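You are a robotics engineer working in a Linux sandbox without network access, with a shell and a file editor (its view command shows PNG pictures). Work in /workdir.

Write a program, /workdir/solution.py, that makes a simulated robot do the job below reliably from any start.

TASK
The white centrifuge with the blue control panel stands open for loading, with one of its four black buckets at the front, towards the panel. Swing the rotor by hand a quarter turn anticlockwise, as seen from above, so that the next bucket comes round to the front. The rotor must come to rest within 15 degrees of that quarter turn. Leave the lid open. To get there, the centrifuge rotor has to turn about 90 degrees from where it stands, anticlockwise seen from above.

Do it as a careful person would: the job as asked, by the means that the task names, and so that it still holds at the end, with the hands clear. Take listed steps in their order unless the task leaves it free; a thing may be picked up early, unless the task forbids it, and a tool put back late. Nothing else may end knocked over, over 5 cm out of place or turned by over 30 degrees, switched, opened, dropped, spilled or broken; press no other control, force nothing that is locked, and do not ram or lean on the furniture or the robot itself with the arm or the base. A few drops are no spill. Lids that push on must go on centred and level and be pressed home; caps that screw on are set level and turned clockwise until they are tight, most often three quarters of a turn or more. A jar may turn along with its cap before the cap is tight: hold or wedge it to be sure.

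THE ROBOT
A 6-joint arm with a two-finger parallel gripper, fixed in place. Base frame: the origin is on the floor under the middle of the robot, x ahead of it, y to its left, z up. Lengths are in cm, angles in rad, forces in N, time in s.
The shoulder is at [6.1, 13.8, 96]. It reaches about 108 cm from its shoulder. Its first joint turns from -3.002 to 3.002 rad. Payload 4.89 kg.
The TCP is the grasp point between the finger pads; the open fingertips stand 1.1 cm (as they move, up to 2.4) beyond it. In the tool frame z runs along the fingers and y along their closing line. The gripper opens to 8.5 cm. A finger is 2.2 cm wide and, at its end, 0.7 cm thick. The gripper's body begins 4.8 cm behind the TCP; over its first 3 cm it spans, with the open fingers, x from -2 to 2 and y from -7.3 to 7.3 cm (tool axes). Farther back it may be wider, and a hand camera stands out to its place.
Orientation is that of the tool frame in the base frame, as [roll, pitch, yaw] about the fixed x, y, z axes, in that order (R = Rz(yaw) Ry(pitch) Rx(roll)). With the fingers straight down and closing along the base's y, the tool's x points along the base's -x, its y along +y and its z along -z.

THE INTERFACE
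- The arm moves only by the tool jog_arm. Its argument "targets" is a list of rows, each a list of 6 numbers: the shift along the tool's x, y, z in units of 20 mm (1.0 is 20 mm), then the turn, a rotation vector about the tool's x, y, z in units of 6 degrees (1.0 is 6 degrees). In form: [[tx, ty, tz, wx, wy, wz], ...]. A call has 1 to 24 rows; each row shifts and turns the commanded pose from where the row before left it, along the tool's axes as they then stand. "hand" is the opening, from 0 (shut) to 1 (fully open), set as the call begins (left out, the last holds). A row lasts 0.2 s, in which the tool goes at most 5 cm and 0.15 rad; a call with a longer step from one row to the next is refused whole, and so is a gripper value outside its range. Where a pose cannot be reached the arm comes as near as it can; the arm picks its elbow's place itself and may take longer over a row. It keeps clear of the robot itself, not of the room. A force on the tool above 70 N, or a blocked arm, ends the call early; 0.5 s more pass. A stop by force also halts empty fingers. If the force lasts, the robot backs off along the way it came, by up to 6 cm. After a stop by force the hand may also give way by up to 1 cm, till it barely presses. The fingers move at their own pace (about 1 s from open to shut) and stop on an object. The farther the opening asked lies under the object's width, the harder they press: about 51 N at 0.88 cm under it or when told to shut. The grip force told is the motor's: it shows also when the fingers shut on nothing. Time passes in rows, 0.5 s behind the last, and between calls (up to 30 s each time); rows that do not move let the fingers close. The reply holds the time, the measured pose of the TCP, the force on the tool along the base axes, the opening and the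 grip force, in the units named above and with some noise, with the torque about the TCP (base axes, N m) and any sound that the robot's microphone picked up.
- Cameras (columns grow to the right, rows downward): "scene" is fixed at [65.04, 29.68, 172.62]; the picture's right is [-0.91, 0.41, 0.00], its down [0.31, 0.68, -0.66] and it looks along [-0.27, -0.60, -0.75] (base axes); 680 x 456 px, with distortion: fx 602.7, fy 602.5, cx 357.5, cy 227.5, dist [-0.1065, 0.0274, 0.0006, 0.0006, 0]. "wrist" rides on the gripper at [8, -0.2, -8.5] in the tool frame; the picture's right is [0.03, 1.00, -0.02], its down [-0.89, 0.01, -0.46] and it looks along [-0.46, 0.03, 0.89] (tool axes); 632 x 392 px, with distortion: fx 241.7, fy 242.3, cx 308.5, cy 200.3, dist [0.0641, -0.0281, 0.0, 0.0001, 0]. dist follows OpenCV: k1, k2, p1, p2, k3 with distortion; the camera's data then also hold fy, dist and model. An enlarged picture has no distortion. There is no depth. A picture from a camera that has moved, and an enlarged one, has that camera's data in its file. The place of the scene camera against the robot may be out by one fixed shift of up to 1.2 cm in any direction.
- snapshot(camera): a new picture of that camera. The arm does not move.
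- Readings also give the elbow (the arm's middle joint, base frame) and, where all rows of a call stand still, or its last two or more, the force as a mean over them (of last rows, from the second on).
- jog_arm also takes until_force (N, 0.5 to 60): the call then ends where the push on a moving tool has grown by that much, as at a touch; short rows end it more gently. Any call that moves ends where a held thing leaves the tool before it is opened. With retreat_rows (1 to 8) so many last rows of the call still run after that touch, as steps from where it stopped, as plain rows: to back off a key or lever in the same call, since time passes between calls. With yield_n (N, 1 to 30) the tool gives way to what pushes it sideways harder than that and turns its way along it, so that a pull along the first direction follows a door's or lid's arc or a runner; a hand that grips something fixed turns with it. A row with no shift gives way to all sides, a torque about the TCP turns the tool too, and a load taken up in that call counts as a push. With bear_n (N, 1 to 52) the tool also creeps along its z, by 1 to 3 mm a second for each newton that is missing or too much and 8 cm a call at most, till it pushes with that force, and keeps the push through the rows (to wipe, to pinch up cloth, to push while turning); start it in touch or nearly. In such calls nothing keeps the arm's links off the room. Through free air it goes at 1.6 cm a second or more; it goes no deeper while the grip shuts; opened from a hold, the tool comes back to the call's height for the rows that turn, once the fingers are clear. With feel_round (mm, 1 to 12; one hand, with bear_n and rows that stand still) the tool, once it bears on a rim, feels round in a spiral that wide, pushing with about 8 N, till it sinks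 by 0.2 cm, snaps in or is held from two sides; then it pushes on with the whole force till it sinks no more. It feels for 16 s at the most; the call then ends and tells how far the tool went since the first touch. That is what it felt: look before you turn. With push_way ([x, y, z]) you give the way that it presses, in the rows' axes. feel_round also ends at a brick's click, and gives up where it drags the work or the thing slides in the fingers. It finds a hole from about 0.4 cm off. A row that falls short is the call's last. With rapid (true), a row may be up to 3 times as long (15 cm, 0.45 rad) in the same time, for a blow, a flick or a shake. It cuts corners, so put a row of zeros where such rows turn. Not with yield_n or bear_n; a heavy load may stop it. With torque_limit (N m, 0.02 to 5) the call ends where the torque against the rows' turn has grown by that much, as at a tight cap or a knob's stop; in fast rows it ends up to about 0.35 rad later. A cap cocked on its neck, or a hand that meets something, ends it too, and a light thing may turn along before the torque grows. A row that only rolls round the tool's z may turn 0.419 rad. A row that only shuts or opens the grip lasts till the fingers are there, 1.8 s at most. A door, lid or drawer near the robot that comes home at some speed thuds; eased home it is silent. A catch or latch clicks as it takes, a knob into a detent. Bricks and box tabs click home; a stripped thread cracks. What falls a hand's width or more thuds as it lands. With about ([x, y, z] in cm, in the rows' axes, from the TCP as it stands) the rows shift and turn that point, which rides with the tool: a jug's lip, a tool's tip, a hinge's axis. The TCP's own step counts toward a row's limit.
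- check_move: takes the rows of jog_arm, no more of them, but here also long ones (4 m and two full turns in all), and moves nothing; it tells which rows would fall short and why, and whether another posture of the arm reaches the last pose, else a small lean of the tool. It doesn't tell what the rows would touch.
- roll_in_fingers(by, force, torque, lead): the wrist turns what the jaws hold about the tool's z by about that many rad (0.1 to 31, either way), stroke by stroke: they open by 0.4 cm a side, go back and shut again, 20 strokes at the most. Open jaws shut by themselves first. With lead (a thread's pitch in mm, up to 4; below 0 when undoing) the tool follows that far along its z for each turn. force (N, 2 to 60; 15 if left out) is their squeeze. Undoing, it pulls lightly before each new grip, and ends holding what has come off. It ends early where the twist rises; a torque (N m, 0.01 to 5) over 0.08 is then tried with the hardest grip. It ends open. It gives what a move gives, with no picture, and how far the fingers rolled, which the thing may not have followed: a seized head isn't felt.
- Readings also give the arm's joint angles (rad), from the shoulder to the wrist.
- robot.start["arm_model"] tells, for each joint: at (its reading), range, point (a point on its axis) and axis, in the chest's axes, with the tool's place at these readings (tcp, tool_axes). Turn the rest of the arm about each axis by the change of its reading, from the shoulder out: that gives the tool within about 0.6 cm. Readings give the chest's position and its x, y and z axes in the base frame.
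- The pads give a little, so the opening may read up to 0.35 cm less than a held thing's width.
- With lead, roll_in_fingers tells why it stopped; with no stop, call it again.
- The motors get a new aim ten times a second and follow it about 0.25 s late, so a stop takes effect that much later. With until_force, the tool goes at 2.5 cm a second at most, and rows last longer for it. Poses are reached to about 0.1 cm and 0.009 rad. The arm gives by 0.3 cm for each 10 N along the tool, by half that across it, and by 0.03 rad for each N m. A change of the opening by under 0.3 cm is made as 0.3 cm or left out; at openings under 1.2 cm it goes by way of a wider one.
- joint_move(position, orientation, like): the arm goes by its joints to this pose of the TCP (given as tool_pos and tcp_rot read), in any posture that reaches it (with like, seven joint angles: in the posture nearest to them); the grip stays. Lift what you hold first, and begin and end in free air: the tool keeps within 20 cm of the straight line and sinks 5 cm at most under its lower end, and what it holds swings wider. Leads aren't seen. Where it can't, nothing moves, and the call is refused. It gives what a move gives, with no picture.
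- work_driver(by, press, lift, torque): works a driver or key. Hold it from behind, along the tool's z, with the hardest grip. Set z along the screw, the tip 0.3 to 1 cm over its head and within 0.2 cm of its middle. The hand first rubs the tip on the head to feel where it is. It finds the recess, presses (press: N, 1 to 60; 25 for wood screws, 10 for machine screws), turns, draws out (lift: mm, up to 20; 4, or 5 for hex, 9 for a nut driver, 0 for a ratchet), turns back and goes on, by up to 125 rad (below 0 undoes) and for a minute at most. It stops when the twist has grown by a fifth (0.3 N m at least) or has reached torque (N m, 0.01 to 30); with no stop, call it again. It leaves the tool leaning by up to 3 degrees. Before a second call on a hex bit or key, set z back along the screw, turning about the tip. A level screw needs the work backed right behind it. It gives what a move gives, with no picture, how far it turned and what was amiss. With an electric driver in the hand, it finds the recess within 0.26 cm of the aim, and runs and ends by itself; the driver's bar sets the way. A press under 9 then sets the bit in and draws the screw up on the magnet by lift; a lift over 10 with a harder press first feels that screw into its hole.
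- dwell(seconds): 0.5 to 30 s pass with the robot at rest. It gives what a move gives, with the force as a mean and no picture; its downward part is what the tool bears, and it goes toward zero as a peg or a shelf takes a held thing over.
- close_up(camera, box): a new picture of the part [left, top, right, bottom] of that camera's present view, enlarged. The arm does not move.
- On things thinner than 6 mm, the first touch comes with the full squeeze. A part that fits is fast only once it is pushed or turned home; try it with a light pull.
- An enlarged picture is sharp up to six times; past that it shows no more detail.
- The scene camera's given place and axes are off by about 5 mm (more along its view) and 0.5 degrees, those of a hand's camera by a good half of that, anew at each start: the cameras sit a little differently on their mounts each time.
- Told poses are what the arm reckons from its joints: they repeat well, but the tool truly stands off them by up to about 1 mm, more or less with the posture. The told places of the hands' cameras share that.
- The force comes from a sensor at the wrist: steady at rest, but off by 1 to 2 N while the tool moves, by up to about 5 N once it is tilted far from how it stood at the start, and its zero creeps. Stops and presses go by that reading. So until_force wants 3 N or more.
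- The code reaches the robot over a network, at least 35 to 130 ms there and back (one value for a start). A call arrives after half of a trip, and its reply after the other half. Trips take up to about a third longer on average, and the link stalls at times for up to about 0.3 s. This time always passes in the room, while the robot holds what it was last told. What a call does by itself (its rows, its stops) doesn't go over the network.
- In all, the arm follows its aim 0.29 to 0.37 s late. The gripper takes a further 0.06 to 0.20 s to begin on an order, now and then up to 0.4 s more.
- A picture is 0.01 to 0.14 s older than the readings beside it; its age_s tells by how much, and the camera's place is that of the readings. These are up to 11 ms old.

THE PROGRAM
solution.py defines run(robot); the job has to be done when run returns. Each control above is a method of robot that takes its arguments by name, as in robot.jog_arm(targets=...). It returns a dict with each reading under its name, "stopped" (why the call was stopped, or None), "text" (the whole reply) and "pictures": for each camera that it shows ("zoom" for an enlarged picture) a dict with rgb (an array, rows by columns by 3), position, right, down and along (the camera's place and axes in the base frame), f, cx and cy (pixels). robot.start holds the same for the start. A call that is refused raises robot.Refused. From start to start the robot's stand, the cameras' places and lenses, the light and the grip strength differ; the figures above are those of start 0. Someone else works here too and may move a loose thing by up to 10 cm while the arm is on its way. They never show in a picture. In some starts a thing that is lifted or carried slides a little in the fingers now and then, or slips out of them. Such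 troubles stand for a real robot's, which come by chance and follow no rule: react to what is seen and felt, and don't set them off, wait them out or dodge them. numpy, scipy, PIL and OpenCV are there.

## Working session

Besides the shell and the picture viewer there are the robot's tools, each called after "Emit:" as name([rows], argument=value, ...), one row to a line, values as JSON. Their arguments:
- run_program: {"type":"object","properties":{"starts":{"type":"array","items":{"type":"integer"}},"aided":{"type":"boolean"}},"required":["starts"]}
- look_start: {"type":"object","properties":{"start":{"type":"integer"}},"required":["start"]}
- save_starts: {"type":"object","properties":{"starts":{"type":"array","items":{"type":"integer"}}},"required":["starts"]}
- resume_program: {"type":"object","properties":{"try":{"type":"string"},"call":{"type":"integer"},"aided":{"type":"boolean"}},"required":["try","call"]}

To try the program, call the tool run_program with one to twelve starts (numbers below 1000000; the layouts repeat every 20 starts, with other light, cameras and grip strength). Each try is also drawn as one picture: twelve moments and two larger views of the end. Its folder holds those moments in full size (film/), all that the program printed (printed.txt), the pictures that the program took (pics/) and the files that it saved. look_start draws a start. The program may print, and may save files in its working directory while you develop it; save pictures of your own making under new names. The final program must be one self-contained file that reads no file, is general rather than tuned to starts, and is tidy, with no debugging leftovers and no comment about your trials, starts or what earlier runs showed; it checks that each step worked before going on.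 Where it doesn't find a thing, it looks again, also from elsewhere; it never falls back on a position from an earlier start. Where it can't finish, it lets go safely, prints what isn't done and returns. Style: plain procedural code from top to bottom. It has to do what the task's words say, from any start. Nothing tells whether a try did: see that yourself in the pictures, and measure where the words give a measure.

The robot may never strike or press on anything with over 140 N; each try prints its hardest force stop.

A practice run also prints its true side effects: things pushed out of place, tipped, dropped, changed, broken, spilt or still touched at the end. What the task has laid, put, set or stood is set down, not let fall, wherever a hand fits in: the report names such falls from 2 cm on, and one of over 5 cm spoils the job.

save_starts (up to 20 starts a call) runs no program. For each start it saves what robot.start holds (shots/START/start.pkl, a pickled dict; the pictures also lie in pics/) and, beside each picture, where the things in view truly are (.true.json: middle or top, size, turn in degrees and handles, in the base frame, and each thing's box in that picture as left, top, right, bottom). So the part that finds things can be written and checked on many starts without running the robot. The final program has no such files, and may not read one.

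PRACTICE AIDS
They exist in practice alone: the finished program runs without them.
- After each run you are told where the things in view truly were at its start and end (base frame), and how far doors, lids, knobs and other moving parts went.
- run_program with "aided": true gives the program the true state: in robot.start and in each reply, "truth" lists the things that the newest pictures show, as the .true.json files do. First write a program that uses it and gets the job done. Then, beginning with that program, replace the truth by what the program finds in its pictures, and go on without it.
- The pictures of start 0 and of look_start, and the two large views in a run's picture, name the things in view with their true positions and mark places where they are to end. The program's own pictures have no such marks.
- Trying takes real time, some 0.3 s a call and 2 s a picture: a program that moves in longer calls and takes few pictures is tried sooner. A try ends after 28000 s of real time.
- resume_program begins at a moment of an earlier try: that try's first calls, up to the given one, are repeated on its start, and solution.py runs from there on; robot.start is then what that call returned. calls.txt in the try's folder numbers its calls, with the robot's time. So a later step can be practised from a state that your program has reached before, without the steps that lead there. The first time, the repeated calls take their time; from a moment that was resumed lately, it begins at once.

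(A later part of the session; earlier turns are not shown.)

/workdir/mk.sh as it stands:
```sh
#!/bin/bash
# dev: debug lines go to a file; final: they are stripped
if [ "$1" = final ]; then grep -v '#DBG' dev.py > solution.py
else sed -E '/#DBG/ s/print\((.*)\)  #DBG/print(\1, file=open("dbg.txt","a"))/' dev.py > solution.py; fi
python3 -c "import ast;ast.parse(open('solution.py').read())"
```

```bash
cd /workdir && ./mk.sh final && sed -n '1,30p;/^def heading/,$p' solution.py
```

```text
"""Turns the centrifuge rotor a quarter turn anticlockwise by its hub."""
import cv2
import numpy as np
from scipy.ndimage import map_coordinates
from scipy.spatial.transform import Rotation

# The centrifuge's proportions in cm at scale 1; its place and scale are measured.
GASKET_RADIUS = 18.2
BUCKET_CIRCLE = 8.6  # from the rotor's axis to a bucket's
BUCKET_DEPTH = 7.8  # from the gasket down to the buckets' tops
HOLE_RADIUS = 0.97
HUB_DEPTH = 8.0  # from the gasket down to the hub's top
HUB_WIDTH = 3.5
HUB_HEIGHT = 1.3  # above the rotor's arms

# The gripper, in cm.
FULL_OPENING = 8.5
CLEAR_OPENING = 6.2  # wide of the hub, yet well inside the buckets
TIP_LENGTH = 2.4  # from the TCP to the tips of shut fingers

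# A bowl that the arm can work in lies within these bounds, in cm.
REACH = 100
BENCH_HEIGHTS = (70, 150)

UP = np.array([0.0, 0.0, 1.0])
QUARTER = np.pi / 2
TOLERANCE = np.radians(6)


class Unfinished(Exception):
def heading(way):
    return np.arctan2(way[1], way[0])


def off_quarter(angle):
    """How far the angle lies from the nearest whole number of quarter turns."""
    return (angle + QUARTER / 2) % QUARTER - QUARTER / 2


def camera_side(arm):
    return heading(arm["turn"].apply([1, 0, 0]))


def picture(robot, camera):
    return robot.snapshot(camera=camera)["pictures"][camera]


def note_pose(arm, reading):
    arm["place"] = np.array(reading["tool_pos"], float)
    arm["turn"] = Rotation.from_euler("xyz", reading["tcp_rot"])


def move(robot, arm, place, yaw=None, lean=0.0, step=3.5, swing=0.13, **options):
    """Goes straight to a place and tells whether it got there; arm keeps the commanded pose.

    yaw is the side on which the hand camera stands; lean tips the fingers from straight down the other way.
    """
    turn = arm["turn"] if yaw is None else Rotation.from_euler("xyz", [np.pi, lean, yaw])
    shift, twist = place - arm["place"], (arm["turn"].inv() * turn).as_rotvec()
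    count = int(np.ceil(max(np.linalg.norm(shift) / step, np.linalg.norm(twist) / swing, 1)))
    rows = []
    for i in range(count):
        axes = arm["turn"] * Rotation.from_rotvec(twist * i / count)
        rows.append(np.r_[axes.inv().apply(shift / count) / 2, np.degrees(twist / count) / 6].tolist())
    for first in range(0, count, 24):
        reading = robot.jog_arm(targets=rows[first:first + 24], **options)
        arm["stopped"] = reading["stopped"]
        if reading["stopped"] or "out of reach" in reading["text"]:
            note_pose(arm, reading)
            return False
    arm.update(place=np.array(place), turn=turn)
    return True


def travel(robot, arm, place, yaw=None, **options):
    """A move through what should be free air; at a touch the hand backs off and the job ends."""
    back = arm["place"] - place
    arrived = move(robot, arm, place, yaw, until_force=15, **options)
    if arm["stopped"]:
        move(robot, arm, arm["place"] + 3 * back / max(np.linalg.norm(back), 3), step=0.5)
        raise Unfinished("the arm touched something on its way")
    return arrived


def set_opening(robot, width):
    return robot.jog_arm(targets=[[0.0] * 6] * 2, hand=float(width / FULL_OPENING))


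def rise(robot, arm, height):
    """Goes straight up to at least this height and tells whether it got there."""
    gap = height - arm["place"][2]
    return gap < 0.2 or travel(robot, arm, arm["place"] + gap * UP, step=2.5)


def climb(robot, arm, goal):
    """Rises to the goal's height before crossing to it; beside the robot's own mast the hand edges over first."""
    for _ in range(7):
        if rise(robot, arm, goal[2]):
            return
        travel(robot, arm, arm["place"] + 5 * level(heading(goal - arm["place"])))
    raise Unfinished("the hand could not rise above the centrifuge")


def let_go(robot, arm):
    """Frees the hub and lifts the hand out of the bowl."""
    if arm["place"][2] < arm["clear"] - 1:
        set_opening(robot, CLEAR_OPENING)
        if not rise(robot, arm, arm["clear"]):
            raise Unfinished("the hand could not leave the bowl")


def search_bowl(robot, arm):
    """A first sighting of the gasket; if the start shows none, the raised hand looks about."""
    sighting = find_gasket(robot.start["pictures"]["scene"])
    if sighting:
        return sighting
    x, y, z = arm["place"]
    post = np.hypot(x, y) * level(np.clip(heading([x, y]), -0.8, 0.8)) + (z + 10) * UP
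    climb(robot, arm, post)
    for aside in (0.0, 1.4, -1.4):
        gaze = heading(post) + aside
        travel(robot, arm, post, heading(-post))
        travel(robot, arm, post + 8 * level(gaze) + 2 * UP, gaze + np.pi, lean=0.4)
        sighting = find_gasket(picture(robot, "wrist")) or find_gasket(picture(robot, "scene"))
        if sighting:
            return sighting
    raise Unfinished("no open centrifuge bowl is in sight; its lid may be shut")


def locate_bowl(robot, arm, sightings):
    """The middle of the bowl's mouth and the centrifuge's scale, from two views that agree."""
    for back, aside, height in ((12, 0, 14), (19, 9, 18), (12, -7, 14), (24, 0, 20), (6, 6, 15)):
        old_place, old_way = sightings[-1]
        guess = old_place + old_way
        yaw = heading(-guess)
        post = guess + back * level(yaw) + aside * level(yaw - QUARTER) + height * UP
        climb(robot, arm, post - 3 * UP)
        travel(robot, arm, post, yaw, hand=1.0)

        sighting = find_gasket(picture(robot, "wrist")) or find_gasket(picture(robot, "scene"))
        if not sighting:
            continue
        sightings.append(sighting)
        place, way = sighting
        baseline, parallax = old_place - place, way - old_way
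        if np.linalg.norm(baseline) < 8:
            continue
        scale = baseline @ parallax / (parallax @ parallax)
        if 0.8 < scale < 1.2 and np.linalg.norm(baseline - scale * parallax) < 1 + 0.04 * np.linalg.norm(baseline):
            return place + scale * way, scale
    raise Unfinished("no two views of the bowl agreed")


def look_at_rotor(robot, rotor, least):
    """Brings the rotor's turn up to date from a new picture; gives its middle (x, y), or None if it is not seen."""
    seen = find_rotor(picture(robot, "wrist"), rotor["mouth"], rotor["scale"], least)
    if not seen:
        return None
    middle, angle = seen
    rotor["turned"] += off_quarter(angle - rotor.setdefault("zero", angle) - rotor["turned"])
    return middle


def centre_on_rotor(robot, arm, rotor):
    """Finds the rotor's axis from two looks a quarter turn apart, which cancels the hand camera's offset."""
    middles = []
    for side in (QUARTER / 2, -QUARTER / 2):
        if not travel(robot, arm, np.append(rotor["mouth"][:2], arm["clear"]), heading(-rotor["mouth"]) + side):
            return False
        middle = look_at_rotor(robot, rotor, 3)
        if middle is None:
            return False
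        middles.append(complex(*middle))
    axis = (middles[0] - 1j * middles[1]) / (1 - 1j)
    rotor["mouth"][:2] = axis.real, axis.imag
    return abs(middles[0] - middles[1]) < 2.5


def grip_hub(robot, arm, rotor):
    """Feels the hub's top with shut fingers, then takes the hub above the arms; tells whether it is held."""
    scale = rotor["scale"]
    touch = rotor["mouth"] + (TIP_LENGTH - HUB_DEPTH * scale) * UP

    # Midway between two buckets the camera sees both, and the fingers stand between the rotor's arms.
    yaw = camera_side(arm)
    yaw += off_quarter(rotor["zero"] + rotor["turned"] + QUARTER / 2 - yaw)
    set_opening(robot, 0)
    if not move(robot, arm, touch + 4 * UP, yaw, step=1, until_force=8):
        return False
    move(robot, arm, touch - 3 * UP, step=0.3, until_force=4)
    if not arm["stopped"]:
        return False
    rotor["mouth"][2] += arm["place"][2] - touch[2]
    touch[2] = arm["place"][2]

    move(robot, arm, touch + 0.7 * UP)
    set_opening(robot, CLEAR_OPENING)
    if not move(robot, arm, touch - 0.75 * HUB_HEIGHT * scale * UP, step=0.4, until_force=6):
        return False
    reading = set_opening(robot, HUB_WIDTH * scale - 0.4)
    return reading["finger_force"] > 8 and abs(reading["grip_width"] - HUB_WIDTH * scale) < 0.7


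def turn_hub(robot, arm, rotor):
    """Rolls the wrist in strokes short enough that a picture after each tells how far the rotor followed."""
    yaw = camera_side(arm)
    for _ in range(4):
        stroke = np.clip(QUARTER - rotor["turned"], -0.56, 0.56)
        if abs(stroke) < TOLERANCE / 2:
            return
        yaw += stroke
        if not move(robot, arm, arm["place"], yaw, swing=0.07, torque_limit=0.8):
            raise Unfinished("the rotor or the wrist would not turn any farther")
        rotor["turned"] += stroke
        if look_at_rotor(robot, rotor, 2) is None:
            return


def run(robot):
    arm, rotor = {"clear": 0.0}, {"turned": 0.0}
    note_pose(arm, robot.start)
    try:
        sightings = [search_bowl(robot, arm)]
        for _ in range(4):
            rotor["mouth"], rotor["scale"] = locate_bowl(robot, arm, sightings)
            arm["clear"] = rotor["mouth"][2] + 6
            if not centre_on_rotor(robot, arm, rotor):
                continue
            if abs(rotor["turned"] - QUARTER) > TOLERANCE and grip_hub(robot, arm, rotor):
                turn_hub(robot, arm, rotor)
            let_go(robot, arm)
            if look_at_rotor(robot, rotor, 3) is not None and abs(rotor["turned"] - QUARTER) <= TOLERANCE:
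                break
        else:
            raise Unfinished("a quarter turn could not be made and confirmed")
        travel(robot, arm, arm["place"] + 14 * level(heading(-rotor["mouth"])) + 8 * UP)
        print(f"Done: the rotor stands {np.degrees(rotor['turned']):.0f} degrees farther anticlockwise.")
    except (Unfinished, robot.Refused) as reason:
        print(f"Not done: {reason}. The rotor has turned {np.degrees(rotor['turned']):.0f} of 90 degrees.")
        try:
            let_go(robot, arm)
        except (Unfinished, robot.Refused) as trouble:
            print(f"The hand is not clear: {trouble}.")
```

Emit:
run_program(starts=[200,201,202,203,204,205,206,207,208,209])

```text
start 200: the program ran to its end; ended at 67 s after 26 calls; force stops 0; side effects: none; picture: runs/024_start200/film.png
truly, at the start (base frame, cm): centrifuge rotor middle [58.4, -31.4, 105.9], turned to -0.0 degrees (shut 0.0, open 360.0); centrifuge stop key middle [26.9, -24.8, 107.9], slid to -0.0 (shut 0.0, open 0.3); centrifuge start key middle [30.6, -21.1, 107.9], slid to -0.0 (shut 0.0, open 0.3); water bath heat dial middle [10.7, -57.1, 101.1], turned to -0.0 degrees (shut 0.0, open 170.0); water bath power switch middle [7.1, -61.0, 100.8], turned to -11.0 degrees (shut -11.0, open 11.0); centrifuge middle [55.2, -28.2, 106.4], turned -135.0 degrees
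truly, at the end (base frame, cm): centrifuge rotor middle [58.4, -31.4, 105.9], turned to 90.3 degrees (shut 0.0, open 360.0); centrifuge middle [55.2, -28.2, 106.4], turned -135.0 degrees; centrifuge start key middle [30.6, -21.1, 107.9], slid to -0.0 (shut 0.0, open 0.3); centrifuge stop key middle [26.9, -24.8, 107.9], slid to -0.0 (shut 0.0, open 0.3); centrifuge time dial middle [49.3, -1.6, 108.2], turned to 0.0 degrees (shut 0.0, open 120.0); centrifuge lid middle [74.2, -47.0, 139.7], turned to 88.0 degrees (shut 0.0, open 88.0)
truly, parts that move: centrifuge rotor turns from 0 (shut) to 360 (open) degrees: -0 at the start, -0 to 90.3 on the way, 90.3 at the end; centrifuge stop key slides from 0 (shut) to 3 (open) mm: -0 at the start, -0 to -0 on the way, -0 at the end; centrifuge start key slides from 0 (shut) to 3 (open) mm: -0 at the start, -0 to -0 on the way, -0 at the end; water bath heat dial turns from 0 (shut) to 170 (open) degrees: -0 at the start, -0 to -0 on the way, -0 at the end; water bath power switch turns from -11 (shut) to 11 (open) degrees: -11 at the start, -11 to -11 on the way, -11 at the end; centrifuge time dial turns from 0 (shut) to 120 (open) degrees: 0 at the start, 0 to 0 on the way, 0 at the end; centrifuge lid turns from 0 (shut) to 88 (open) degrees: 88 at the start, 88 to 88 on the way, 88 at the end
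Done: the rotor stands 90 degrees farther anticlockwise.

start 201: the program ran to its end; ended at 60 s after 23 calls; force stops 0; side effects: none; picture: runs/024_start201/film.png
truly, at the start (base frame, cm): centrifuge rotor middle [61.6, -28.6, 96.7], turned to -0.0 degrees (shut 0.0, open 360.0); centrifuge time dial middle [52.4, -1.7, 98.8], turned to 0.0 degrees (shut 0.0, open 120.0); centrifuge middle [58.6, -25.8, 97.1], turned -133.0 degrees
truly, at the end (base frame, cm): centrifuge rotor middle [61.6, -28.6, 96.7], turned to 89.9 degrees (shut 0.0, open 360.0); centrifuge start key middle [36.0, -20.1, 98.5], slid to -0.0 (shut 0.0, open 0.2); centrifuge middle [58.6, -25.8, 97.1], turned -133.0 degrees; centrifuge stop key middle [32.7, -23.6, 98.5], slid to -0.0 (shut 0.0, open 0.2); centrifuge time dial middle [52.4, -1.7, 98.8], turned to 0.0 degrees (shut 0.0, open 120.0); centrifuge lid middle [76.5, -42.3, 127.5], turned to 88.0 degrees (shut 0.0, open 88.0)
truly, parts that move: centrifuge rotor turns from 0 (shut) to 360 (open) degrees: -0 at the start, -0 to 89.9 on the way, 89.9 at the end; centrifuge time dial turns from 0 (shut) to 120 (open) degrees: 0 at the start, 0 to 0 on the way, 0 at the end; centrifuge lid turns from 0 (shut) to 88 (open) degrees: 88 at the start, 88 to 88 on the way, 88 at the end; centrifuge start key slides from 0 (shut) to 2 (open) mm: -0 at the start, -0 to -0 on the way, -0 at the end; centrifuge stop key slides from 0 (shut) to 2 (open) mm: -0 at the start, -0 to -0 on the way, -0 at the end
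Done: the rotor stands 90 degrees farther anticlockwise.

start 202: the program ran to its end; ended at 58 s after 24 calls; force stops 0; side effects: none; picture: runs/024_start202/film.png
truly, at the start (base frame, cm): centrifuge rotor middle [50.7, -48.8, 105.8], turned to -0.0 degrees (shut 0.0, open 360.0); centrifuge time dial middle [41.6, -19.1, 108.1], turned to 0.0 degrees (shut 0.0, open 120.0); centrifuge start key middle [23.0, -38.5, 107.8], slid to -0.0 (shut 0.0, open 0.3); centrifuge stop key middle [19.3, -42.3, 107.8], slid to -0.0 (shut 0.0, open 0.3); centrifuge middle [47.5, -45.7, 106.3], turned -135.0 degrees
truly, at the end (base frame, cm): centrifuge rotor middle [50.7, -48.8, 105.8], turned to 89.7 degrees (shut 0.0, open 360.0); centrifuge middle [47.5, -45.7, 106.3], turned -135.0 degrees; centrifuge start key middle [23.0, -38.5, 107.8], slid to -0.0 (shut 0.0, open 0.3); centrifuge time dial middle [41.6, -19.1, 108.1], turned to 0.0 degrees (shut 0.0, open 120.0); centrifuge stop key middle [19.3, -42.3, 107.8], slid to -0.0 (shut 0.0, open 0.3); centrifuge lid middle [66.5, -64.4, 139.5], turned to 88.0 degrees (shut 0.0, open 88.0)
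truly, parts that move: centrifuge rotor turns from 0 (shut) to 360 (open) degrees: -0 at the start, -0 to 89.7 on the way, 89.7 at the end; centrifuge time dial turns from 0 (shut) to 120 (open) degrees: 0 at the start, 0 to 0 on the way, 0 at the end; centrifuge start key slides from 0 (shut) to 3 (open) mm: -0 at the start, -0 to -0 on the way, -0 at the end; centrifuge stop key slides from 0 (shut) to 3 (open) mm: -0 at the start, -0 to -0 on the way, -0 at the end; centrifuge lid turns from 0 (shut) to 88 (open) degrees: 88 at the start, 88 to 88 on the way, 88 at the end
Done: the rotor stands 90 degrees farther anticlockwise.

start 203: the program ran to its end; ended at 60 s after 24 calls; force stops 0; side effects: none; picture: runs/024_start203/film.png
truly, at the start (base frame, cm): centrifuge rotor middle [54.9, -40.8, 105.7], turned to -0.0 degrees (shut 0.0, open 360.0); centrifuge time dial middle [49.3, -10.5, 108.0], turned to 0.0 degrees (shut 0.0, open 120.0); centrifuge start key middle [28.8, -27.6, 107.7], slid to -0.0 (shut 0.0, open 0.3); centrifuge middle [52.2, -37.3, 106.2], turned -141.0 degrees; centrifuge stop key middle [24.7, -30.9, 107.7], slid to -0.0 (shut 0.0, open 0.3)
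truly, at the end (base frame, cm): centrifuge rotor middle [54.9, -40.8, 105.7], turned to 90.4 degrees (shut 0.0, open 360.0); centrifuge middle [52.2, -37.3, 106.2], turned -141.0 degrees; centrifuge start key middle [28.8, -27.6, 107.7], slid to -0.0 (shut 0.0, open 0.3); centrifuge stop key middle [24.7, -30.9, 107.7], slid to -0.0 (shut 0.0, open 0.3); centrifuge time dial middle [49.3, -10.5, 108.0], turned to 0.0 degrees (shut 0.0, open 120.0); centrifuge lid middle [68.7, -57.9, 139.1], turned to 88.0 degrees (shut 0.0, open 88.0)
truly, parts that move: centrifuge rotor turns from 0 (shut) to 360 (open) degrees: -0 at the start, -0 to 90.4 on the way, 90.4 at the end; centrifuge time dial turns from 0 (shut) to 120 (open) degrees: 0 at the start, 0 to 0 on the way, 0 at the end; centrifuge start key slides from 0 (shut) to 3 (open) mm: -0 at the start, -0 to -0 on the way, -0 at the end; centrifuge stop key slides from 0 (shut) to 3 (open) mm: -0 at the start, -0 to -0 on the way, -0 at the end; centrifuge lid turns from 0 (shut) to 88 (open) degrees: 88 at the start, 88 to 88 on the way, 88 at the end
Done: the rotor stands 90 degrees farther anticlockwise.

start 204: the program ran to its end; ended at 58 s after 24 calls; force stops 0; side effects: none; picture: runs/024_start204/film.png
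truly, at the start (base frame, cm): centrifuge rotor middle [58.4, -26.9, 96.3], turned to -0.0 degrees (shut 0.0, open 360.0); centrifuge middle [55.4, -24.1, 96.7], turned -133.0 degrees; centrifuge lid middle [73.3, -40.7, 127.2], turned to 88.0 degrees (shut 0.0, open 88.0); centrifuge time dial middle [49.1, 0.1, 98.4], turned to 0.0 degrees (shut 0.0, open 120.0); centrifuge start key middle [32.7, -18.4, 98.1], slid to -0.0 (shut 0.0, open 0.2); centrifuge stop key middle [29.4, -21.9, 98.1], slid to -0.0 (shut 0.0, open 0.2)
truly, at the end (base frame, cm): centrifuge rotor middle [58.4, -26.9, 96.3], turned to 90.4 degrees (shut 0.0, open 360.0); centrifuge start key middle [32.7, -18.4, 98.1], slid to -0.0 (shut 0.0, open 0.2); centrifuge middle [55.4, -24.1, 96.7], turned -133.0 degrees; centrifuge stop key middle [29.4, -21.9, 98.1], slid to -0.0 (shut 0.0, open 0.2); centrifuge time dial middle [49.1, 0.1, 98.4], turned to 0.0 degrees (shut 0.0, open 120.0); centrifuge lid middle [73.3, -40.7, 127.2], turned to 88.0 degrees (shut 0.0, open 88.0)
truly, parts that move: centrifuge rotor turns from 0 (shut) to 360 (open) degrees: -0 at the start, -0 to 90.4 on the way, 90.4 at the end; centrifuge lid turns from 0 (shut) to 88 (open) degrees: 88 at the start, 88 to 88 on the way, 88 at the end; centrifuge time dial turns from 0 (shut) to 120 (open) degrees: 0 at the start, 0 to 0 on the way, 0 at the end; centrifuge start key slides from 0 (shut) to 2 (open) mm: -0 at the start, -0 to -0 on the way, -0 at the end; centrifuge stop key slides from 0 (shut) to 2 (open) mm: -0 at the start, -0 to -0 on the way, -0 at the end
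Done: the rotor stands 90 degrees farther anticlockwise.

start 205: the program ran to its end; ended at 57 s after 24 calls; force stops 0; side effects: none; picture: runs/024_start205/film.png
truly, at the start (base frame, cm): centrifuge rotor middle [64.9, -28.2, 96.0], turned to -0.0 degrees (shut 0.0, open 360.0); centrifuge time dial middle [53.8, -2.4, 98.0], turned to 0.0 degrees (shut 0.0, open 120.0); centrifuge start key middle [39.1, -21.7, 97.7], slid to -0.0 (shut 0.0, open 0.2); centrifuge middle [61.8, -25.7, 96.4], turned -128.0 degrees; centrifuge stop key middle [36.1, -25.5, 97.7], slid to -0.0 (shut 0.0, open 0.2); centrifuge lid middle [80.6, -40.7, 126.4], turned to 88.0 degrees (shut 0.0, open 88.0)
truly, at the end (base frame, cm): centrifuge rotor middle [64.9, -28.2, 96.0], turned to 90.2 degrees (shut 0.0, open 360.0); centrifuge start key middle [39.1, -21.7, 97.7], slid to -0.0 (shut 0.0, open 0.2); centrifuge middle [61.8, -25.7, 96.4], turned -128.0 degrees; centrifuge stop key middle [36.1, -25.5, 97.7], slid to -0.0 (shut 0.0, open 0.2); centrifuge time dial middle [53.8, -2.4, 98.0], turned to 0.0 degrees (shut 0.0, open 120.0); centrifuge lid middle [80.6, -40.7, 126.4], turned to 88.0 degrees (shut 0.0, open 88.0)
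truly, parts that move: centrifuge rotor turns from 0 (shut) to 360 (open) degrees: -0 at the start, -0 to 90.2 on the way, 90.2 at the end; centrifuge time dial turns from 0 (shut) to 120 (open) degrees: 0 at the start, 0 to 0 on the way, 0 at the end; centrifuge start key slides from 0 (shut) to 2 (open) mm: -0 at the start, -0 to -0 on the way, -0 at the end; centrifuge stop key slides from 0 (shut) to 2 (open) mm: -0 at the start, -0 to -0 on the way, -0 at the end; centrifuge lid turns from 0 (shut) to 88 (open) degrees: 88 at the start, 88 to 88 on the way, 88 at the end
Done: the rotor stands 90 degrees farther anticlockwise.

start 206: the program ran to its end; ended at 59 s after 23 calls; force stops 0; side effects: none; picture: runs/024_start206/film.png
truly, at the start (base frame, cm): centrifuge rotor middle [61.4, -28.2, 92.0], turned to -0.0 degrees (shut 0.0, open 360.0); centrifuge time dial middle [50.9, -2.6, 94.0], turned to 0.0 degrees (shut 0.0, open 120.0); centrifuge middle [58.3, -25.6, 92.4], turned -129.0 degrees; centrifuge start key middle [36.1, -21.4, 93.7], slid to -0.0 (shut 0.0, open 0.2)
truly, at the end (base frame, cm): centrifuge rotor middle [61.4, -28.2, 92.0], turned to 90.1 degrees (shut 0.0, open 360.0); centrifuge start key middle [36.1, -21.4, 93.7], slid to -0.0 (shut 0.0, open 0.2); centrifuge middle [58.3, -25.6, 92.4], turned -129.0 degrees; centrifuge stop key middle [33.1, -25.0, 93.7], slid to -0.0 (shut 0.0, open 0.2); centrifuge time dial middle [50.9, -2.6, 94.0], turned to 0.0 degrees (shut 0.0, open 120.0); centrifuge lid middle [76.6, -40.6, 121.9], turned to 88.0 degrees (shut 0.0, open 88.0)
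truly, parts that move: centrifuge rotor turns from 0 (shut) to 360 (open) degrees: -0 at the start, -0 to 90.1 on the way, 90.1 at the end; centrifuge time dial turns from 0 (shut) to 120 (open) degrees: 0 at the start, 0 to 0 on the way, 0 at the end; centrifuge start key slides from 0 (shut) to 2 (open) mm: -0 at the start, -0 to -0 on the way, -0 at the end; centrifuge lid turns from 0 (shut) to 88 (open) degrees: 88 at the start, 88 to 88 on the way, 88 at the end; centrifuge stop key slides from 0 (shut) to 2 (open) mm: -0 at the start, -0 to -0 on the way, -0 at the end
Done: the rotor stands 90 degrees farther anticlockwise.

start 207: the program ran to its end; ended at 63 s after 24 calls; force stops 0; side effects: none; picture: runs/024_start207/film.png
truly, at the start (base frame, cm): centrifuge rotor middle [56.0, -36.9, 104.9], turned to -0.0 degrees (shut 0.0, open 360.0); centrifuge stop key middle [24.7, -31.4, 106.9], slid to -0.0 (shut 0.0, open 0.3); centrifuge start key middle [28.3, -27.6, 106.9], slid to -0.0 (shut 0.0, open 0.3); centrifuge middle [52.7, -33.8, 105.4], turned -133.0 degrees; centrifuge time dial middle [46.1, -7.7, 107.2], turned to 0.0 degrees (shut 0.0, open 120.0); water bath middle [25.2, -73.9, 102.2], turned -133.0 degrees
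truly, at the end (base frame, cm): centrifuge rotor middle [56.0, -36.9, 104.9], turned to 90.2 degrees (shut 0.0, open 360.0); centrifuge middle [52.7, -33.8, 105.4], turned -133.0 degrees; centrifuge start key middle [28.3, -27.6, 106.9], slid to -0.0 (shut 0.0, open 0.3); centrifuge stop key middle [24.7, -31.4, 106.9], slid to -0.0 (shut 0.0, open 0.3); centrifuge time dial middle [46.1, -7.7, 107.2], turned to 0.0 degrees (shut 0.0, open 120.0); centrifuge lid middle [72.1, -51.8, 138.3], turned to 88.0 degrees (shut 0.0, open 88.0)
truly, parts that move: centrifuge rotor turns from 0 (shut) to 360 (open) degrees: -0 at the start, -0 to 90.2 on the way, 90.2 at the end; centrifuge stop key slides from 0 (shut) to 3 (open) mm: -0 at the start, -0 to -0 on the way, -0 at the end; centrifuge start key slides from 0 (shut) to 3 (open) mm: -0 at the start, -0 to -0 on the way, -0 at the end; centrifuge time dial turns from 0 (shut) to 120 (open) degrees: 0 at the start, 0 to 0 on the way, 0 at the end; centrifuge lid turns from 0 (shut) to 88 (open) degrees: 88 at the start, 88 to 88 on the way, 88 at the end
Done: the rotor stands 90 degrees farther anticlockwise.

start 208: the program ran to its end; ended at 68 s after 24 calls; force stops 0; side effects: none; picture: runs/024_start208/film.png
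truly, at the start (base frame, cm): centrifuge rotor middle [58.4, -32.6, 106.0], turned to -0.0 degrees (shut 0.0, open 360.0); centrifuge time dial middle [47.8, -3.3, 108.3], turned to 0.0 degrees (shut 0.0, open 120.0); centrifuge start key middle [30.2, -23.7, 108.0], slid to -0.0 (shut 0.0, open 0.3); centrifuge middle [55.0, -29.6, 106.5], turned -132.0 degrees; centrifuge stop key middle [26.7, -27.6, 108.0], slid to -0.0 (shut 0.0, open 0.3)
truly, at the end (base frame, cm): centrifuge rotor middle [58.4, -32.6, 106.0], turned to 89.9 degrees (shut 0.0, open 360.0); centrifuge middle [55.0, -29.6, 106.5], turned -132.0 degrees; centrifuge start key middle [30.2, -23.7, 108.0], slid to -0.0 (shut 0.0, open 0.3); centrifuge stop key middle [26.7, -27.6, 108.0], slid to -0.0 (shut 0.0, open 0.3); centrifuge time dial middle [47.8, -3.3, 108.3], turned to 0.0 degrees (shut 0.0, open 120.0); centrifuge lid middle [74.9, -47.4, 139.7], turned to 88.0 degrees (shut 0.0, open 88.0)
truly, parts that move: centrifuge rotor turns from 0 (shut) to 360 (open) degrees: -0 at the start, -0 to 89.9 on the way, 89.9 at the end; centrifuge time dial turns from 0 (shut) to 120 (open) degrees: 0 at the start, 0 to 0 on the way, 0 at the end; centrifuge start key slides from 0 (shut) to 3 (open) mm: -0 at the start, -0 to -0 on the way, -0 at the end; centrifuge stop key slides from 0 (shut) to 3 (open) mm: -0 at the start, -0 to -0 on the way, -0 at the end; centrifuge lid turns from 0 (shut) to 88 (open) degrees: 88 at the start, 88 to 88 on the way, 88 at the end
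Done: the rotor stands 90 degrees farther anticlockwise.

start 209: the program ran to its end; ended at 67 s after 24 calls; force stops 0; side effects: none; picture: runs/024_start209/film.png
truly, at the start (base frame, cm): centrifuge rotor middle [55.5, -37.8, 95.6], turned to -0.0 degrees (shut 0.0, open 360.0); centrifuge time dial middle [50.0, -10.3, 97.7], turned to 0.0 degrees (shut 0.0, open 120.0)
truly, at the end (base frame, cm): centrifuge rotor middle [55.5, -37.8, 95.6], turned to 90.4 degrees (shut 0.0, open 360.0); centrifuge start key middle [31.6, -26.1, 97.4], slid to -0.0 (shut 0.0, open 0.2); centrifuge middle [53.0, -34.7, 96.0], turned -140.0 degrees; centrifuge stop key middle [28.0, -29.2, 97.4], slid to -0.0 (shut 0.0, open 0.2); centrifuge time dial middle [50.0, -10.3, 97.7], turned to 0.0 degrees (shut 0.0, open 120.0); centrifuge lid middle [68.3, -53.1, 126.0], turned to 88.0 degrees (shut 0.0, open 88.0)
truly, parts that move: centrifuge rotor turns from 0 (shut) to 360 (open) degrees: -0 at the start, -0 to 90.4 on the way, 90.4 at the end; centrifuge time dial turns from 0 (shut) to 120 (open) degrees: 0 at the start, 0 to 0 on the way, 0 at the end; centrifuge start key slides from 0 (shut) to 2 (open) mm: -0 at the start, -0 to -0 on the way, -0 at the end; centrifuge stop key slides from 0 (shut) to 2 (open) mm: -0 at the start, -0 to -0 on the way, -0 at the end; centrifuge lid turns from 0 (shut) to 88 (open) degrees: 88 at the start, 88 to 88 on the way, 88 at the end
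Done: the rotor stands 91 degrees farther anticlockwise.
```

Emit:
run_program(starts=[210,211,212,213,214,215,216,217,218,219])

```text
start 210: the program ran to its end; ended at 61 s after 24 calls; force stops 0; side effects: none; picture: runs/025_start210/film.png
truly, at the start (base frame, cm): centrifuge rotor middle [53.7, -36.0, 104.2], turned to -0.0 degrees (shut 0.0, open 360.0); centrifuge middle [50.6, -32.8, 104.7], turned -135.0 degrees; centrifuge time dial middle [45.1, -6.5, 106.5], turned to 0.0 degrees (shut 0.0, open 120.0); centrifuge start key middle [26.5, -25.5, 106.2], slid to -0.0 (shut 0.0, open 0.3); centrifuge stop key middle [22.8, -29.1, 106.2], slid to -0.0 (shut 0.0, open 0.3); centrifuge lid middle [69.0, -51.6, 137.4], turned to 88.0 degrees (shut 0.0, open 88.0)
truly, at the end (base frame, cm): centrifuge rotor middle [53.7, -36.0, 104.2], turned to 90.0 degrees (shut 0.0, open 360.0); centrifuge middle [50.6, -32.8, 104.7], turned -135.0 degrees; centrifuge start key middle [26.5, -25.5, 106.2], slid to -0.0 (shut 0.0, open 0.3); centrifuge stop key middle [22.8, -29.1, 106.2], slid to -0.0 (shut 0.0, open 0.3); centrifuge time dial middle [45.1, -6.5, 106.5], turned to 0.0 degrees (shut 0.0, open 120.0); centrifuge lid middle [69.0, -51.6, 137.4], turned to 88.0 degrees (shut 0.0, open 88.0)
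truly, parts that move: centrifuge rotor turns from 0 (shut) to 360 (open) degrees: -0 at the start, -0 to 90 on the way, 90 at the end; centrifuge time dial turns from 0 (shut) to 120 (open) degrees: 0 at the start, 0 to 0 on the way, 0 at the end; centrifuge start key slides from 0 (shut) to 3 (open) mm: -0 at the start, -0 to -0 on the way, -0 at the end; centrifuge stop key slides from 0 (shut) to 3 (open) mm: -0 at the start, -0 to -0 on the way, -0 at the end; centrifuge lid turns from 0 (shut) to 88 (open) degrees: 88 at the start, 88 to 88 on the way, 88 at the end
Done: the rotor stands 90 degrees farther anticlockwise.

start 211: the program ran to its end; ended at 63 s after 24 calls; force stops 0; side effects: none; picture: runs/025_start211/film.png
truly, at the start (base frame, cm): centrifuge rotor middle [61.3, -30.9, 105.5], turned to -0.0 degrees (shut 0.0, open 360.0); centrifuge time dial middle [51.7, -1.6, 107.7], turned to 0.0 degrees (shut 0.0, open 120.0); centrifuge start key middle [33.6, -21.2, 107.4], slid to -0.0 (shut 0.0, open 0.3); centrifuge stop key middle [30.0, -25.0, 107.4], slid to -0.0 (shut 0.0, open 0.3); centrifuge middle [58.0, -27.9, 105.9], turned -134.0 degrees
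truly, at the end (base frame, cm): centrifuge rotor middle [61.3, -30.9, 105.5], turned to 90.1 degrees (shut 0.0, open 360.0); centrifuge middle [58.0, -27.9, 105.9], turned -134.0 degrees; centrifuge start key middle [33.6, -21.2, 107.4], slid to -0.0 (shut 0.0, open 0.3); centrifuge stop key middle [30.0, -25.0, 107.4], slid to -0.0 (shut 0.0, open 0.3); centrifuge time dial middle [51.7, -1.6, 107.7], turned to 0.0 degrees (shut 0.0, open 120.0); centrifuge lid middle [77.2, -46.1, 138.9], turned to 88.0 degrees (shut 0.0, open 88.0)
truly, parts that move: centrifuge rotor turns from 0 (shut) to 360 (open) degrees: -0 at the start, -0 to 90.1 on the way, 90.1 at the end; centrifuge time dial turns from 0 (shut) to 120 (open) degrees: 0 at the start, 0 to 0 on the way, 0 at the end; centrifuge start key slides from 0 (shut) to 3 (open) mm: -0 at the start, -0 to -0 on the way, -0 at the end; centrifuge stop key slides from 0 (shut) to 3 (open) mm: -0 at the start, -0 to -0 on the way, -0 at the end; centrifuge lid turns from 0 (shut) to 88 (open) degrees: 88 at the start, 88 to 88 on the way, 88 at the end
Done: the rotor stands 90 degrees farther anticlockwise.

start 212: the program ran to its end; ended at 64 s after 24 calls; force stops 0; side effects: none; picture: runs/025_start212/film.png
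truly, at the start (base frame, cm): centrifuge rotor middle [59.0, -32.1, 106.8], turned to -0.0 degrees (shut 0.0, open 360.0); centrifuge stop key middle [27.5, -26.3, 108.8], slid to -0.0 (shut 0.0, open 0.3); centrifuge start key middle [31.1, -22.5, 108.8], slid to -0.0 (shut 0.0, open 0.3); water bath heat dial middle [12.0, -58.9, 102.0], turned to -0.0 degrees (shut 0.0, open 170.0); water bath power switch middle [8.4, -62.9, 101.7], turned to -11.0 degrees (shut -11.0, open 11.0); centrifuge middle [55.8, -29.1, 107.2], turned -133.0 degrees; water bath middle [27.5, -69.3, 104.1], turned -133.0 degrees
truly, at the end (base frame, cm): centrifuge rotor middle [59.0, -32.1, 106.8], turned to 90.5 degrees (shut 0.0, open 360.0); centrifuge middle [55.8, -29.1, 107.2], turned -133.0 degrees; centrifuge start key middle [31.1, -22.5, 108.8], slid to -0.0 (shut 0.0, open 0.3); centrifuge stop key middle [27.5, -26.3, 108.8], slid to -0.0 (shut 0.0, open 0.3); centrifuge time dial middle [49.3, -2.6, 109.1], turned to 0.0 degrees (shut 0.0, open 120.0); centrifuge lid middle [75.2, -47.4, 140.5], turned to 88.0 degrees (shut 0.0, open 88.0)
truly, parts that move: centrifuge rotor turns from 0 (shut) to 360 (open) degrees: -0 at the start, -0 to 90.5 on the way, 90.5 at the end; centrifuge stop key slides from 0 (shut) to 3 (open) mm: -0 at the start, -0 to -0 on the way, -0 at the end; centrifuge start key slides from 0 (shut) to 3 (open) mm: -0 at the start, -0 to -0 on the way, -0 at the end; water bath heat dial turns from 0 (shut) to 170 (open) degrees: -0 at the start, -0 to -0 on the way, -0 at the end; water bath power switch turns from -11 (shut) to 11 (open) degrees: -11 at the start, -11 to -11 on the way, -11 at the end; centrifuge lid turns from 0 (shut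) to 88 (open) degrees: 88 at the start, 88 to 88 on the way, 88 at the end; centrifuge time dial turns from 0 (shut) to 120 (open) degrees: 0 at the start, 0 to 0 on the way, 0 at the end
Done: the rotor stands 91 degrees farther anticlockwise.

start 213: the program ran to its end; ended at 65 s after 24 calls; force stops 0; side effects: none; picture: runs/025_start213/film.png
truly, at the start (base frame, cm): centrifuge rotor middle [56.3, -36.9, 97.7], turned to -0.0 degrees (shut 0.0, open 360.0); centrifuge time dial middle [47.1, -9.7, 99.8], turned to 0.0 degrees (shut 0.0, open 120.0); centrifuge middle [53.3, -34.1, 98.1], turned -133.0 degrees
truly, at the end (base frame, cm): centrifuge rotor middle [56.3, -36.9, 97.7], turned to 90.0 degrees (shut 0.0, open 360.0); centrifuge start key middle [30.5, -28.2, 99.5], slid to -0.0 (shut 0.0, open 0.2); centrifuge middle [53.3, -34.1, 98.1], turned -133.0 degrees; centrifuge stop key middle [27.2, -31.8, 99.5], slid to -0.0 (shut 0.0, open 0.2); centrifuge time dial middle [47.1, -9.7, 99.8], turned to 0.0 degrees (shut 0.0, open 120.0); centrifuge lid middle [71.3, -50.8, 128.8], turned to 88.0 degrees (shut 0.0, open 88.0)
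truly, parts that move: centrifuge rotor turns from 0 (shut) to 360 (open) degrees: -0 at the start, -0 to 90 on the way, 90 at the end; centrifuge time dial turns from 0 (shut) to 120 (open) degrees: 0 at the start, 0 to 0 on the way, 0 at the end; centrifuge start key slides from 0 (shut) to 2 (open) mm: -0 at the start, -0 to -0 on the way, -0 at the end; centrifuge stop key slides from 0 (shut) to 2 (open) mm: -0 at the start, -0 to -0 on the way, -0 at the end; centrifuge lid turns from 0 (shut) to 88 (open) degrees: 88 at the start, 88 to 88 on the way, 88 at the end
Done: the rotor stands 90 degrees farther anticlockwise.

start 214: the program ran to its end; ended at 55 s after 24 calls; force stops 0; side effects: none; picture: runs/025_start214/film.png
truly, at the start (base frame, cm): centrifuge rotor middle [56.7, -34.7, 96.4], turned to -0.0 degrees (shut 0.0, open 360.0); centrifuge middle [53.7, -31.9, 96.8], turned -132.0 degrees; centrifuge time dial middle [47.5, -8.1, 98.5], turned to 0.0 degrees (shut 0.0, open 120.0); centrifuge start key middle [31.3, -26.3, 98.2], slid to -0.0 (shut 0.0, open 0.2); centrifuge stop key middle [28.1, -29.9, 98.2], slid to -0.0 (shut 0.0, open 0.2); centrifuge lid middle [71.6, -48.2, 126.9], turned to 88.0 degrees (shut 0.0, open 88.0)
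truly, at the end (base frame, cm): centrifuge rotor middle [56.7, -34.7, 96.4], turned to 90.0 degrees (shut 0.0, open 360.0); centrifuge start key middle [31.3, -26.3, 98.2], slid to -0.0 (shut 0.0, open 0.2); centrifuge middle [53.7, -31.9, 96.8], turned -132.0 degrees; centrifuge stop key middle [28.1, -29.9, 98.2], slid to -0.0 (shut 0.0, open 0.2); centrifuge time dial middle [47.5, -8.1, 98.5], turned to 0.0 degrees (shut 0.0, open 120.0); centrifuge lid middle [71.6, -48.2, 126.9], turned to 88.0 degrees (shut 0.0, open 88.0)
truly, parts that move: centrifuge rotor turns from 0 (shut) to 360 (open) degrees: -0 at the start, -0 to 90 on the way, 90 at the end; centrifuge time dial turns from 0 (shut) to 120 (open) degrees: 0 at the start, 0 to 0 on the way, 0 at the end; centrifuge start key slides from 0 (shut) to 2 (open) mm: -0 at the start, -0 to -0 on the way, -0 at the end; centrifuge stop key slides from 0 (shut) to 2 (open) mm: -0 at the start, -0 to -0 on the way, -0 at the end; centrifuge lid turns from 0 (shut) to 88 (open) degrees: 88 at the start, 88 to 88 on the way, 88 at the end
Done: the rotor stands 90 degrees farther anticlockwise.

start 215: the program ran to its end; ended at 75 s after 24 calls; force stops 0; side effects: none; picture: runs/025_start215/film.png
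truly, at the start (base frame, cm): centrifuge rotor middle [58.1, -36.6, 108.1], turned to -0.0 degrees (shut 0.0, open 360.0); water bath heat dial middle [7.5, -58.1, 103.3], turned to -0.0 degrees (shut 0.0, open 170.0); water bath power switch middle [3.5, -61.7, 102.9], turned to -11.0 degrees (shut -11.0, open 11.0); water bath middle [22.0, -70.4, 105.4], turned -140.0 degrees; centrifuge stop key middle [26.9, -27.0, 110.1], slid to -0.0 (shut 0.0, open 0.3); tube cap middle [-16.0, -62.4, 109.2], turned -140.0 degrees; tube cap middle [-16.5, -68.2, 109.2], turned -140.0 degrees; centrifuge start key middle [31.0, -23.5, 110.1], slid to -0.0 (shut 0.0, open 0.3); sample tube middle [-16.0, -62.4, 103.5], turned -140.0 degrees; sample tube middle [-16.5, -68.2, 103.5], turned -140.0 degrees; vortex cup middle [-0.9, -88.2, 109.6], slid to -0.0 (shut 0.0, open 0.4); vortex eccentric middle [-1.1, -88.0, 107.5], turned to -0.0 degrees (shut 0.0, open 360.0); tube cap middle [-22.2, -67.7, 109.2], turned -140.0 degrees; vortex mixer power switch middle [-8.8, -83.0, 104.6], turned to -11.0 degrees (shut -11.0, open 11.0); vortex mixer middle [-2.3, -86.6, 102.2], turned -140.0 degrees; orange tube rack middle [-19.3, -67.9, 100.4], turned -140.0 degrees
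truly, at the end (base frame, cm): centrifuge rotor middle [58.1, -36.6, 108.1], turned to 90.2 degrees (shut 0.0, open 360.0); centrifuge middle [55.2, -33.1, 108.6], turned -140.0 degrees; centrifuge start key middle [31.0, -23.5, 110.1], slid to -0.0 (shut 0.0, open 0.3); centrifuge stop key middle [26.9, -27.0, 110.1], slid to -0.0 (shut 0.0, open 0.3); centrifuge time dial middle [51.7, -5.6, 110.5], turned to 0.0 degrees (shut 0.0, open 120.0); centrifuge lid middle [72.6, -53.8, 142.4], turned to 88.0 degrees (shut 0.0, open 88.0)
truly, parts that move: centrifuge rotor turns from 0 (shut) to 360 (open) degrees: -0 at the start, -0 to 90.2 on the way, 90.2 at the end; water bath heat dial turns from 0 (shut) to 170 (open) degrees: -0 at the start, -0 to -0 on the way, -0 at the end; water bath power switch turns from -11 (shut) to 11 (open) degrees: -11 at the start, -11 to -11 on the way, -11 at the end; centrifuge stop key slides from 0 (shut) to 3 (open) mm: -0 at the start, -0 to -0 on the way, -0 at the end; centrifuge start key slides from 0 (shut) to 3 (open) mm: -0 at the start, -0 to -0 on the way, -0 at the end; vortex cup slides from 0 (shut) to 4 (open) mm: -0 at the start, -0 to -0 on the way, -0 at the end; vortex eccentric turns from 0 (shut) to 360 (open) degrees: -0 at the start, -0 to -0 on the way, -0 at the end; vortex mixer power switch turns from -11 (shut) to 11 (open) degrees: -11 at the start, -11 to -11 on the way, -11 at the end
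Done: the rotor stands 90 degrees farther anticlockwise.

start 216: the program ran to its end; ended at 59 s after 24 calls; force stops 0; side effects: none; picture: runs/025_start216/film.png
truly, at the start (base frame, cm): centrifuge rotor middle [54.6, -34.3, 104.5], turned to -0.0 degrees (shut 0.0, open 360.0); centrifuge start key middle [27.1, -24.1, 106.5], slid to -0.0 (shut 0.0, open 0.3); centrifuge stop key middle [23.5, -27.8, 106.5], slid to -0.0 (shut 0.0, open 0.3); centrifuge middle [51.5, -31.2, 105.0], turned -135.0 degrees; centrifuge time dial middle [45.6, -4.8, 106.8], turned to 0.0 degrees (shut 0.0, open 120.0); centrifuge lid middle [70.3, -49.8, 138.0], turned to 88.0 degrees (shut 0.0, open 88.0)
truly, at the end (base frame, cm): centrifuge rotor middle [54.6, -34.3, 104.5], turned to 89.9 degrees (shut 0.0, open 360.0); centrifuge middle [51.5, -31.2, 105.0], turned -135.0 degrees; centrifuge start key middle [27.1, -24.1, 106.5], slid to -0.0 (shut 0.0, open 0.3); centrifuge stop key middle [23.5, -27.8, 106.5], slid to -0.0 (shut 0.0, open 0.3); centrifuge time dial middle [45.6, -4.8, 106.8], turned to 0.0 degrees (shut 0.0, open 120.0); centrifuge lid middle [70.3, -49.8, 138.0], turned to 88.0 degrees (shut 0.0, open 88.0)
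truly, parts that move: centrifuge rotor turns from 0 (shut) to 360 (open) degrees: -0 at the start, -0 to 89.9 on the way, 89.9 at the end; centrifuge start key slides from 0 (shut) to 3 (open) mm: -0 at the start, -0 to -0 on the way, -0 at the end; centrifuge stop key slides from 0 (shut) to 3 (open) mm: -0 at the start, -0 to -0 on the way, -0 at the end; centrifuge time dial turns from 0 (shut) to 120 (open) degrees: 0 at the start, 0 to 0 on the way, 0 at the end; centrifuge lid turns from 0 (shut) to 88 (open) degrees: 88 at the start, 88 to 88 on the way, 88 at the end
Done: the rotor stands 90 degrees farther anticlockwise.

start 217: the program ran to its end; ended at 5 s after 2 calls; force stops 0; side effects: none; picture: runs/025_start217/film.png
truly, at the start (base frame, cm): centrifuge start key middle [38.1, -30.9, 92.9], slid to -0.0 (shut 0.0, open 0.2); centrifuge stop key middle [34.4, -33.7, 92.9], slid to -0.0 (shut 0.0, open 0.2); centrifuge lid middle [60.8, -43.2, 103.1], turned to -0.0 degrees (shut 0.0, open 88.0); centrifuge middle [58.5, -40.2, 91.6], turned -143.0 degrees; water bath heat dial middle [16.2, -59.5, 87.0], turned to 0.0 degrees (shut 0.0, open 170.0); water bath middle [29.9, -68.7, 88.8], turned -134.0 degrees
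truly, at the end (base frame, cm): centrifuge start key middle [38.1, -30.9, 92.9], slid to -0.0 (shut 0.0, open 0.2); centrifuge stop key middle [34.4, -33.7, 92.9], slid to -0.0 (shut 0.0, open 0.2); centrifuge lid middle [60.8, -43.2, 103.1], turned to -0.0 degrees (shut 0.0, open 88.0); centrifuge middle [58.5, -40.2, 91.6], turned -143.0 degrees; water bath heat dial middle [16.2, -59.5, 87.0], turned to 0.0 degrees (shut 0.0, open 170.0); water bath middle [29.9, -68.7, 88.8], turned -134.0 degrees
truly, parts that move: centrifuge start key slides from 0 (shut) to 2 (open) mm: -0 at the start, -0 to -0 on the way, -0 at the end; centrifuge stop key slides from 0 (shut) to 2 (open) mm: -0 at the start, -0 to -0 on the way, -0 at the end; centrifuge lid turns from 0 (shut) to 88 (open) degrees: -0 at the start, -0 to -0 on the way, -0 at the end; water bath heat dial turns from 0 (shut) to 170 (open) degrees: 0 at the start, 0 to 0 on the way, 0 at the end
Not done: the arm touched something on its way. The rotor has turned 0 of 90 degrees.

start 218: the program ran to its end; ended at 63 s after 24 calls; force stops 0; side effects: none; picture: runs/025_start218/film.png
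truly, at the start (base frame, cm): centrifuge rotor middle [57.0, -31.7, 107.0], turned to -0.0 degrees (shut 0.0, open 360.0); centrifuge stop key middle [25.0, -26.0, 109.0], slid to -0.0 (shut 0.0, open 0.3); centrifuge start key middle [28.7, -22.1, 109.0], slid to -0.0 (shut 0.0, open 0.3); centrifuge middle [53.7, -28.6, 107.5], turned -133.0 degrees; centrifuge time dial middle [47.0, -1.8, 109.3], turned to 0.0 degrees (shut 0.0, open 120.0); water bath heat dial middle [9.5, -59.1, 102.1], turned to 0.0 degrees (shut 0.0, open 170.0)
truly, at the end (base frame, cm): centrifuge rotor middle [57.0, -31.7, 107.0], turned to 89.9 degrees (shut 0.0, open 360.0); centrifuge middle [53.7, -28.6, 107.5], turned -133.0 degrees; centrifuge start key middle [28.7, -22.1, 109.0], slid to -0.0 (shut 0.0, open 0.3); centrifuge stop key middle [25.0, -26.0, 109.0], slid to -0.0 (shut 0.0, open 0.3); centrifuge time dial middle [47.0, -1.8, 109.3], turned to 0.0 degrees (shut 0.0, open 120.0); centrifuge lid middle [73.4, -47.1, 141.1], turned to 88.0 degrees (shut 0.0, open 88.0)
truly, parts that move: centrifuge rotor turns from 0 (shut) to 360 (open) degrees: -0 at the start, -0 to 89.9 on the way, 89.9 at the end; centrifuge stop key slides from 0 (shut) to 3 (open) mm: -0 at the start, -0 to -0 on the way, -0 at the end; centrifuge start key slides from 0 (shut) to 3 (open) mm: -0 at the start, -0 to -0 on the way, -0 at the end; centrifuge time dial turns from 0 (shut) to 120 (open) degrees: 0 at the start, 0 to 0 on the way, 0 at the end; water bath heat dial turns from 0 (shut) to 170 (open) degrees: 0 at the start, 0 to 0 on the way, 0 at the end; centrifuge lid turns from 0 (shut) to 88 (open) degrees: 88 at the start, 88 to 88 on the way, 88 at the end
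Done: the rotor stands 90 degrees farther anticlockwise.

start 219: the program ran to its end; ended at 55 s after 23 calls; force stops 0; side effects: none; picture: runs/025_start219/film.png
truly, at the start (base frame, cm): centrifuge rotor middle [59.4, -31.2, 98.4], turned to -0.0 degrees (shut 0.0, open 360.0); centrifuge time dial middle [50.4, -3.9, 100.5], turned to 0.0 degrees (shut 0.0, open 120.0); centrifuge middle [56.4, -28.4, 98.8], turned -133.0 degrees; centrifuge start key middle [33.6, -22.2, 100.2], slid to -0.0 (shut 0.0, open 0.2); centrifuge stop key middle [30.2, -25.8, 100.2], slid to -0.0 (shut 0.0, open 0.2); centrifuge lid middle [74.2, -45.3, 129.5], turned to 88.0 degrees (shut 0.0, open 88.0)
truly, at the end (base frame, cm): centrifuge rotor middle [59.4, -31.2, 98.4], turned to 90.2 degrees (shut 0.0, open 360.0); centrifuge start key middle [33.6, -22.2, 100.2], slid to -0.0 (shut 0.0, open 0.2); centrifuge middle [56.4, -28.4, 98.8], turned -133.0 degrees; centrifuge stop key middle [30.2, -25.8, 100.2], slid to -0.0 (shut 0.0, open 0.2); centrifuge time dial middle [50.4, -3.9, 100.5], turned to 0.0 degrees (shut 0.0, open 120.0); centrifuge lid middle [74.2, -45.3, 129.5], turned to 88.0 degrees (shut 0.0, open 88.0)
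truly, parts that move: centrifuge rotor turns from 0 (shut) to 360 (open) degrees: -0 at the start, -0 to 90.2 on the way, 90.2 at the end; centrifuge time dial turns from 0 (shut) to 120 (open) degrees: 0 at the start, 0 to 0 on the way, 0 at the end; centrifuge start key slides from 0 (shut) to 2 (open) mm: -0 at the start, -0 to -0 on the way, -0 at the end; centrifuge stop key slides from 0 (shut) to 2 (open) mm: -0 at the start, -0 to -0 on the way, -0 at the end; centrifuge lid turns from 0 (shut) to 88 (open) degrees: 88 at the start, 88 to 88 on the way, 88 at the end
Done: the rotor stands 90 degrees farther anticlockwise.
```

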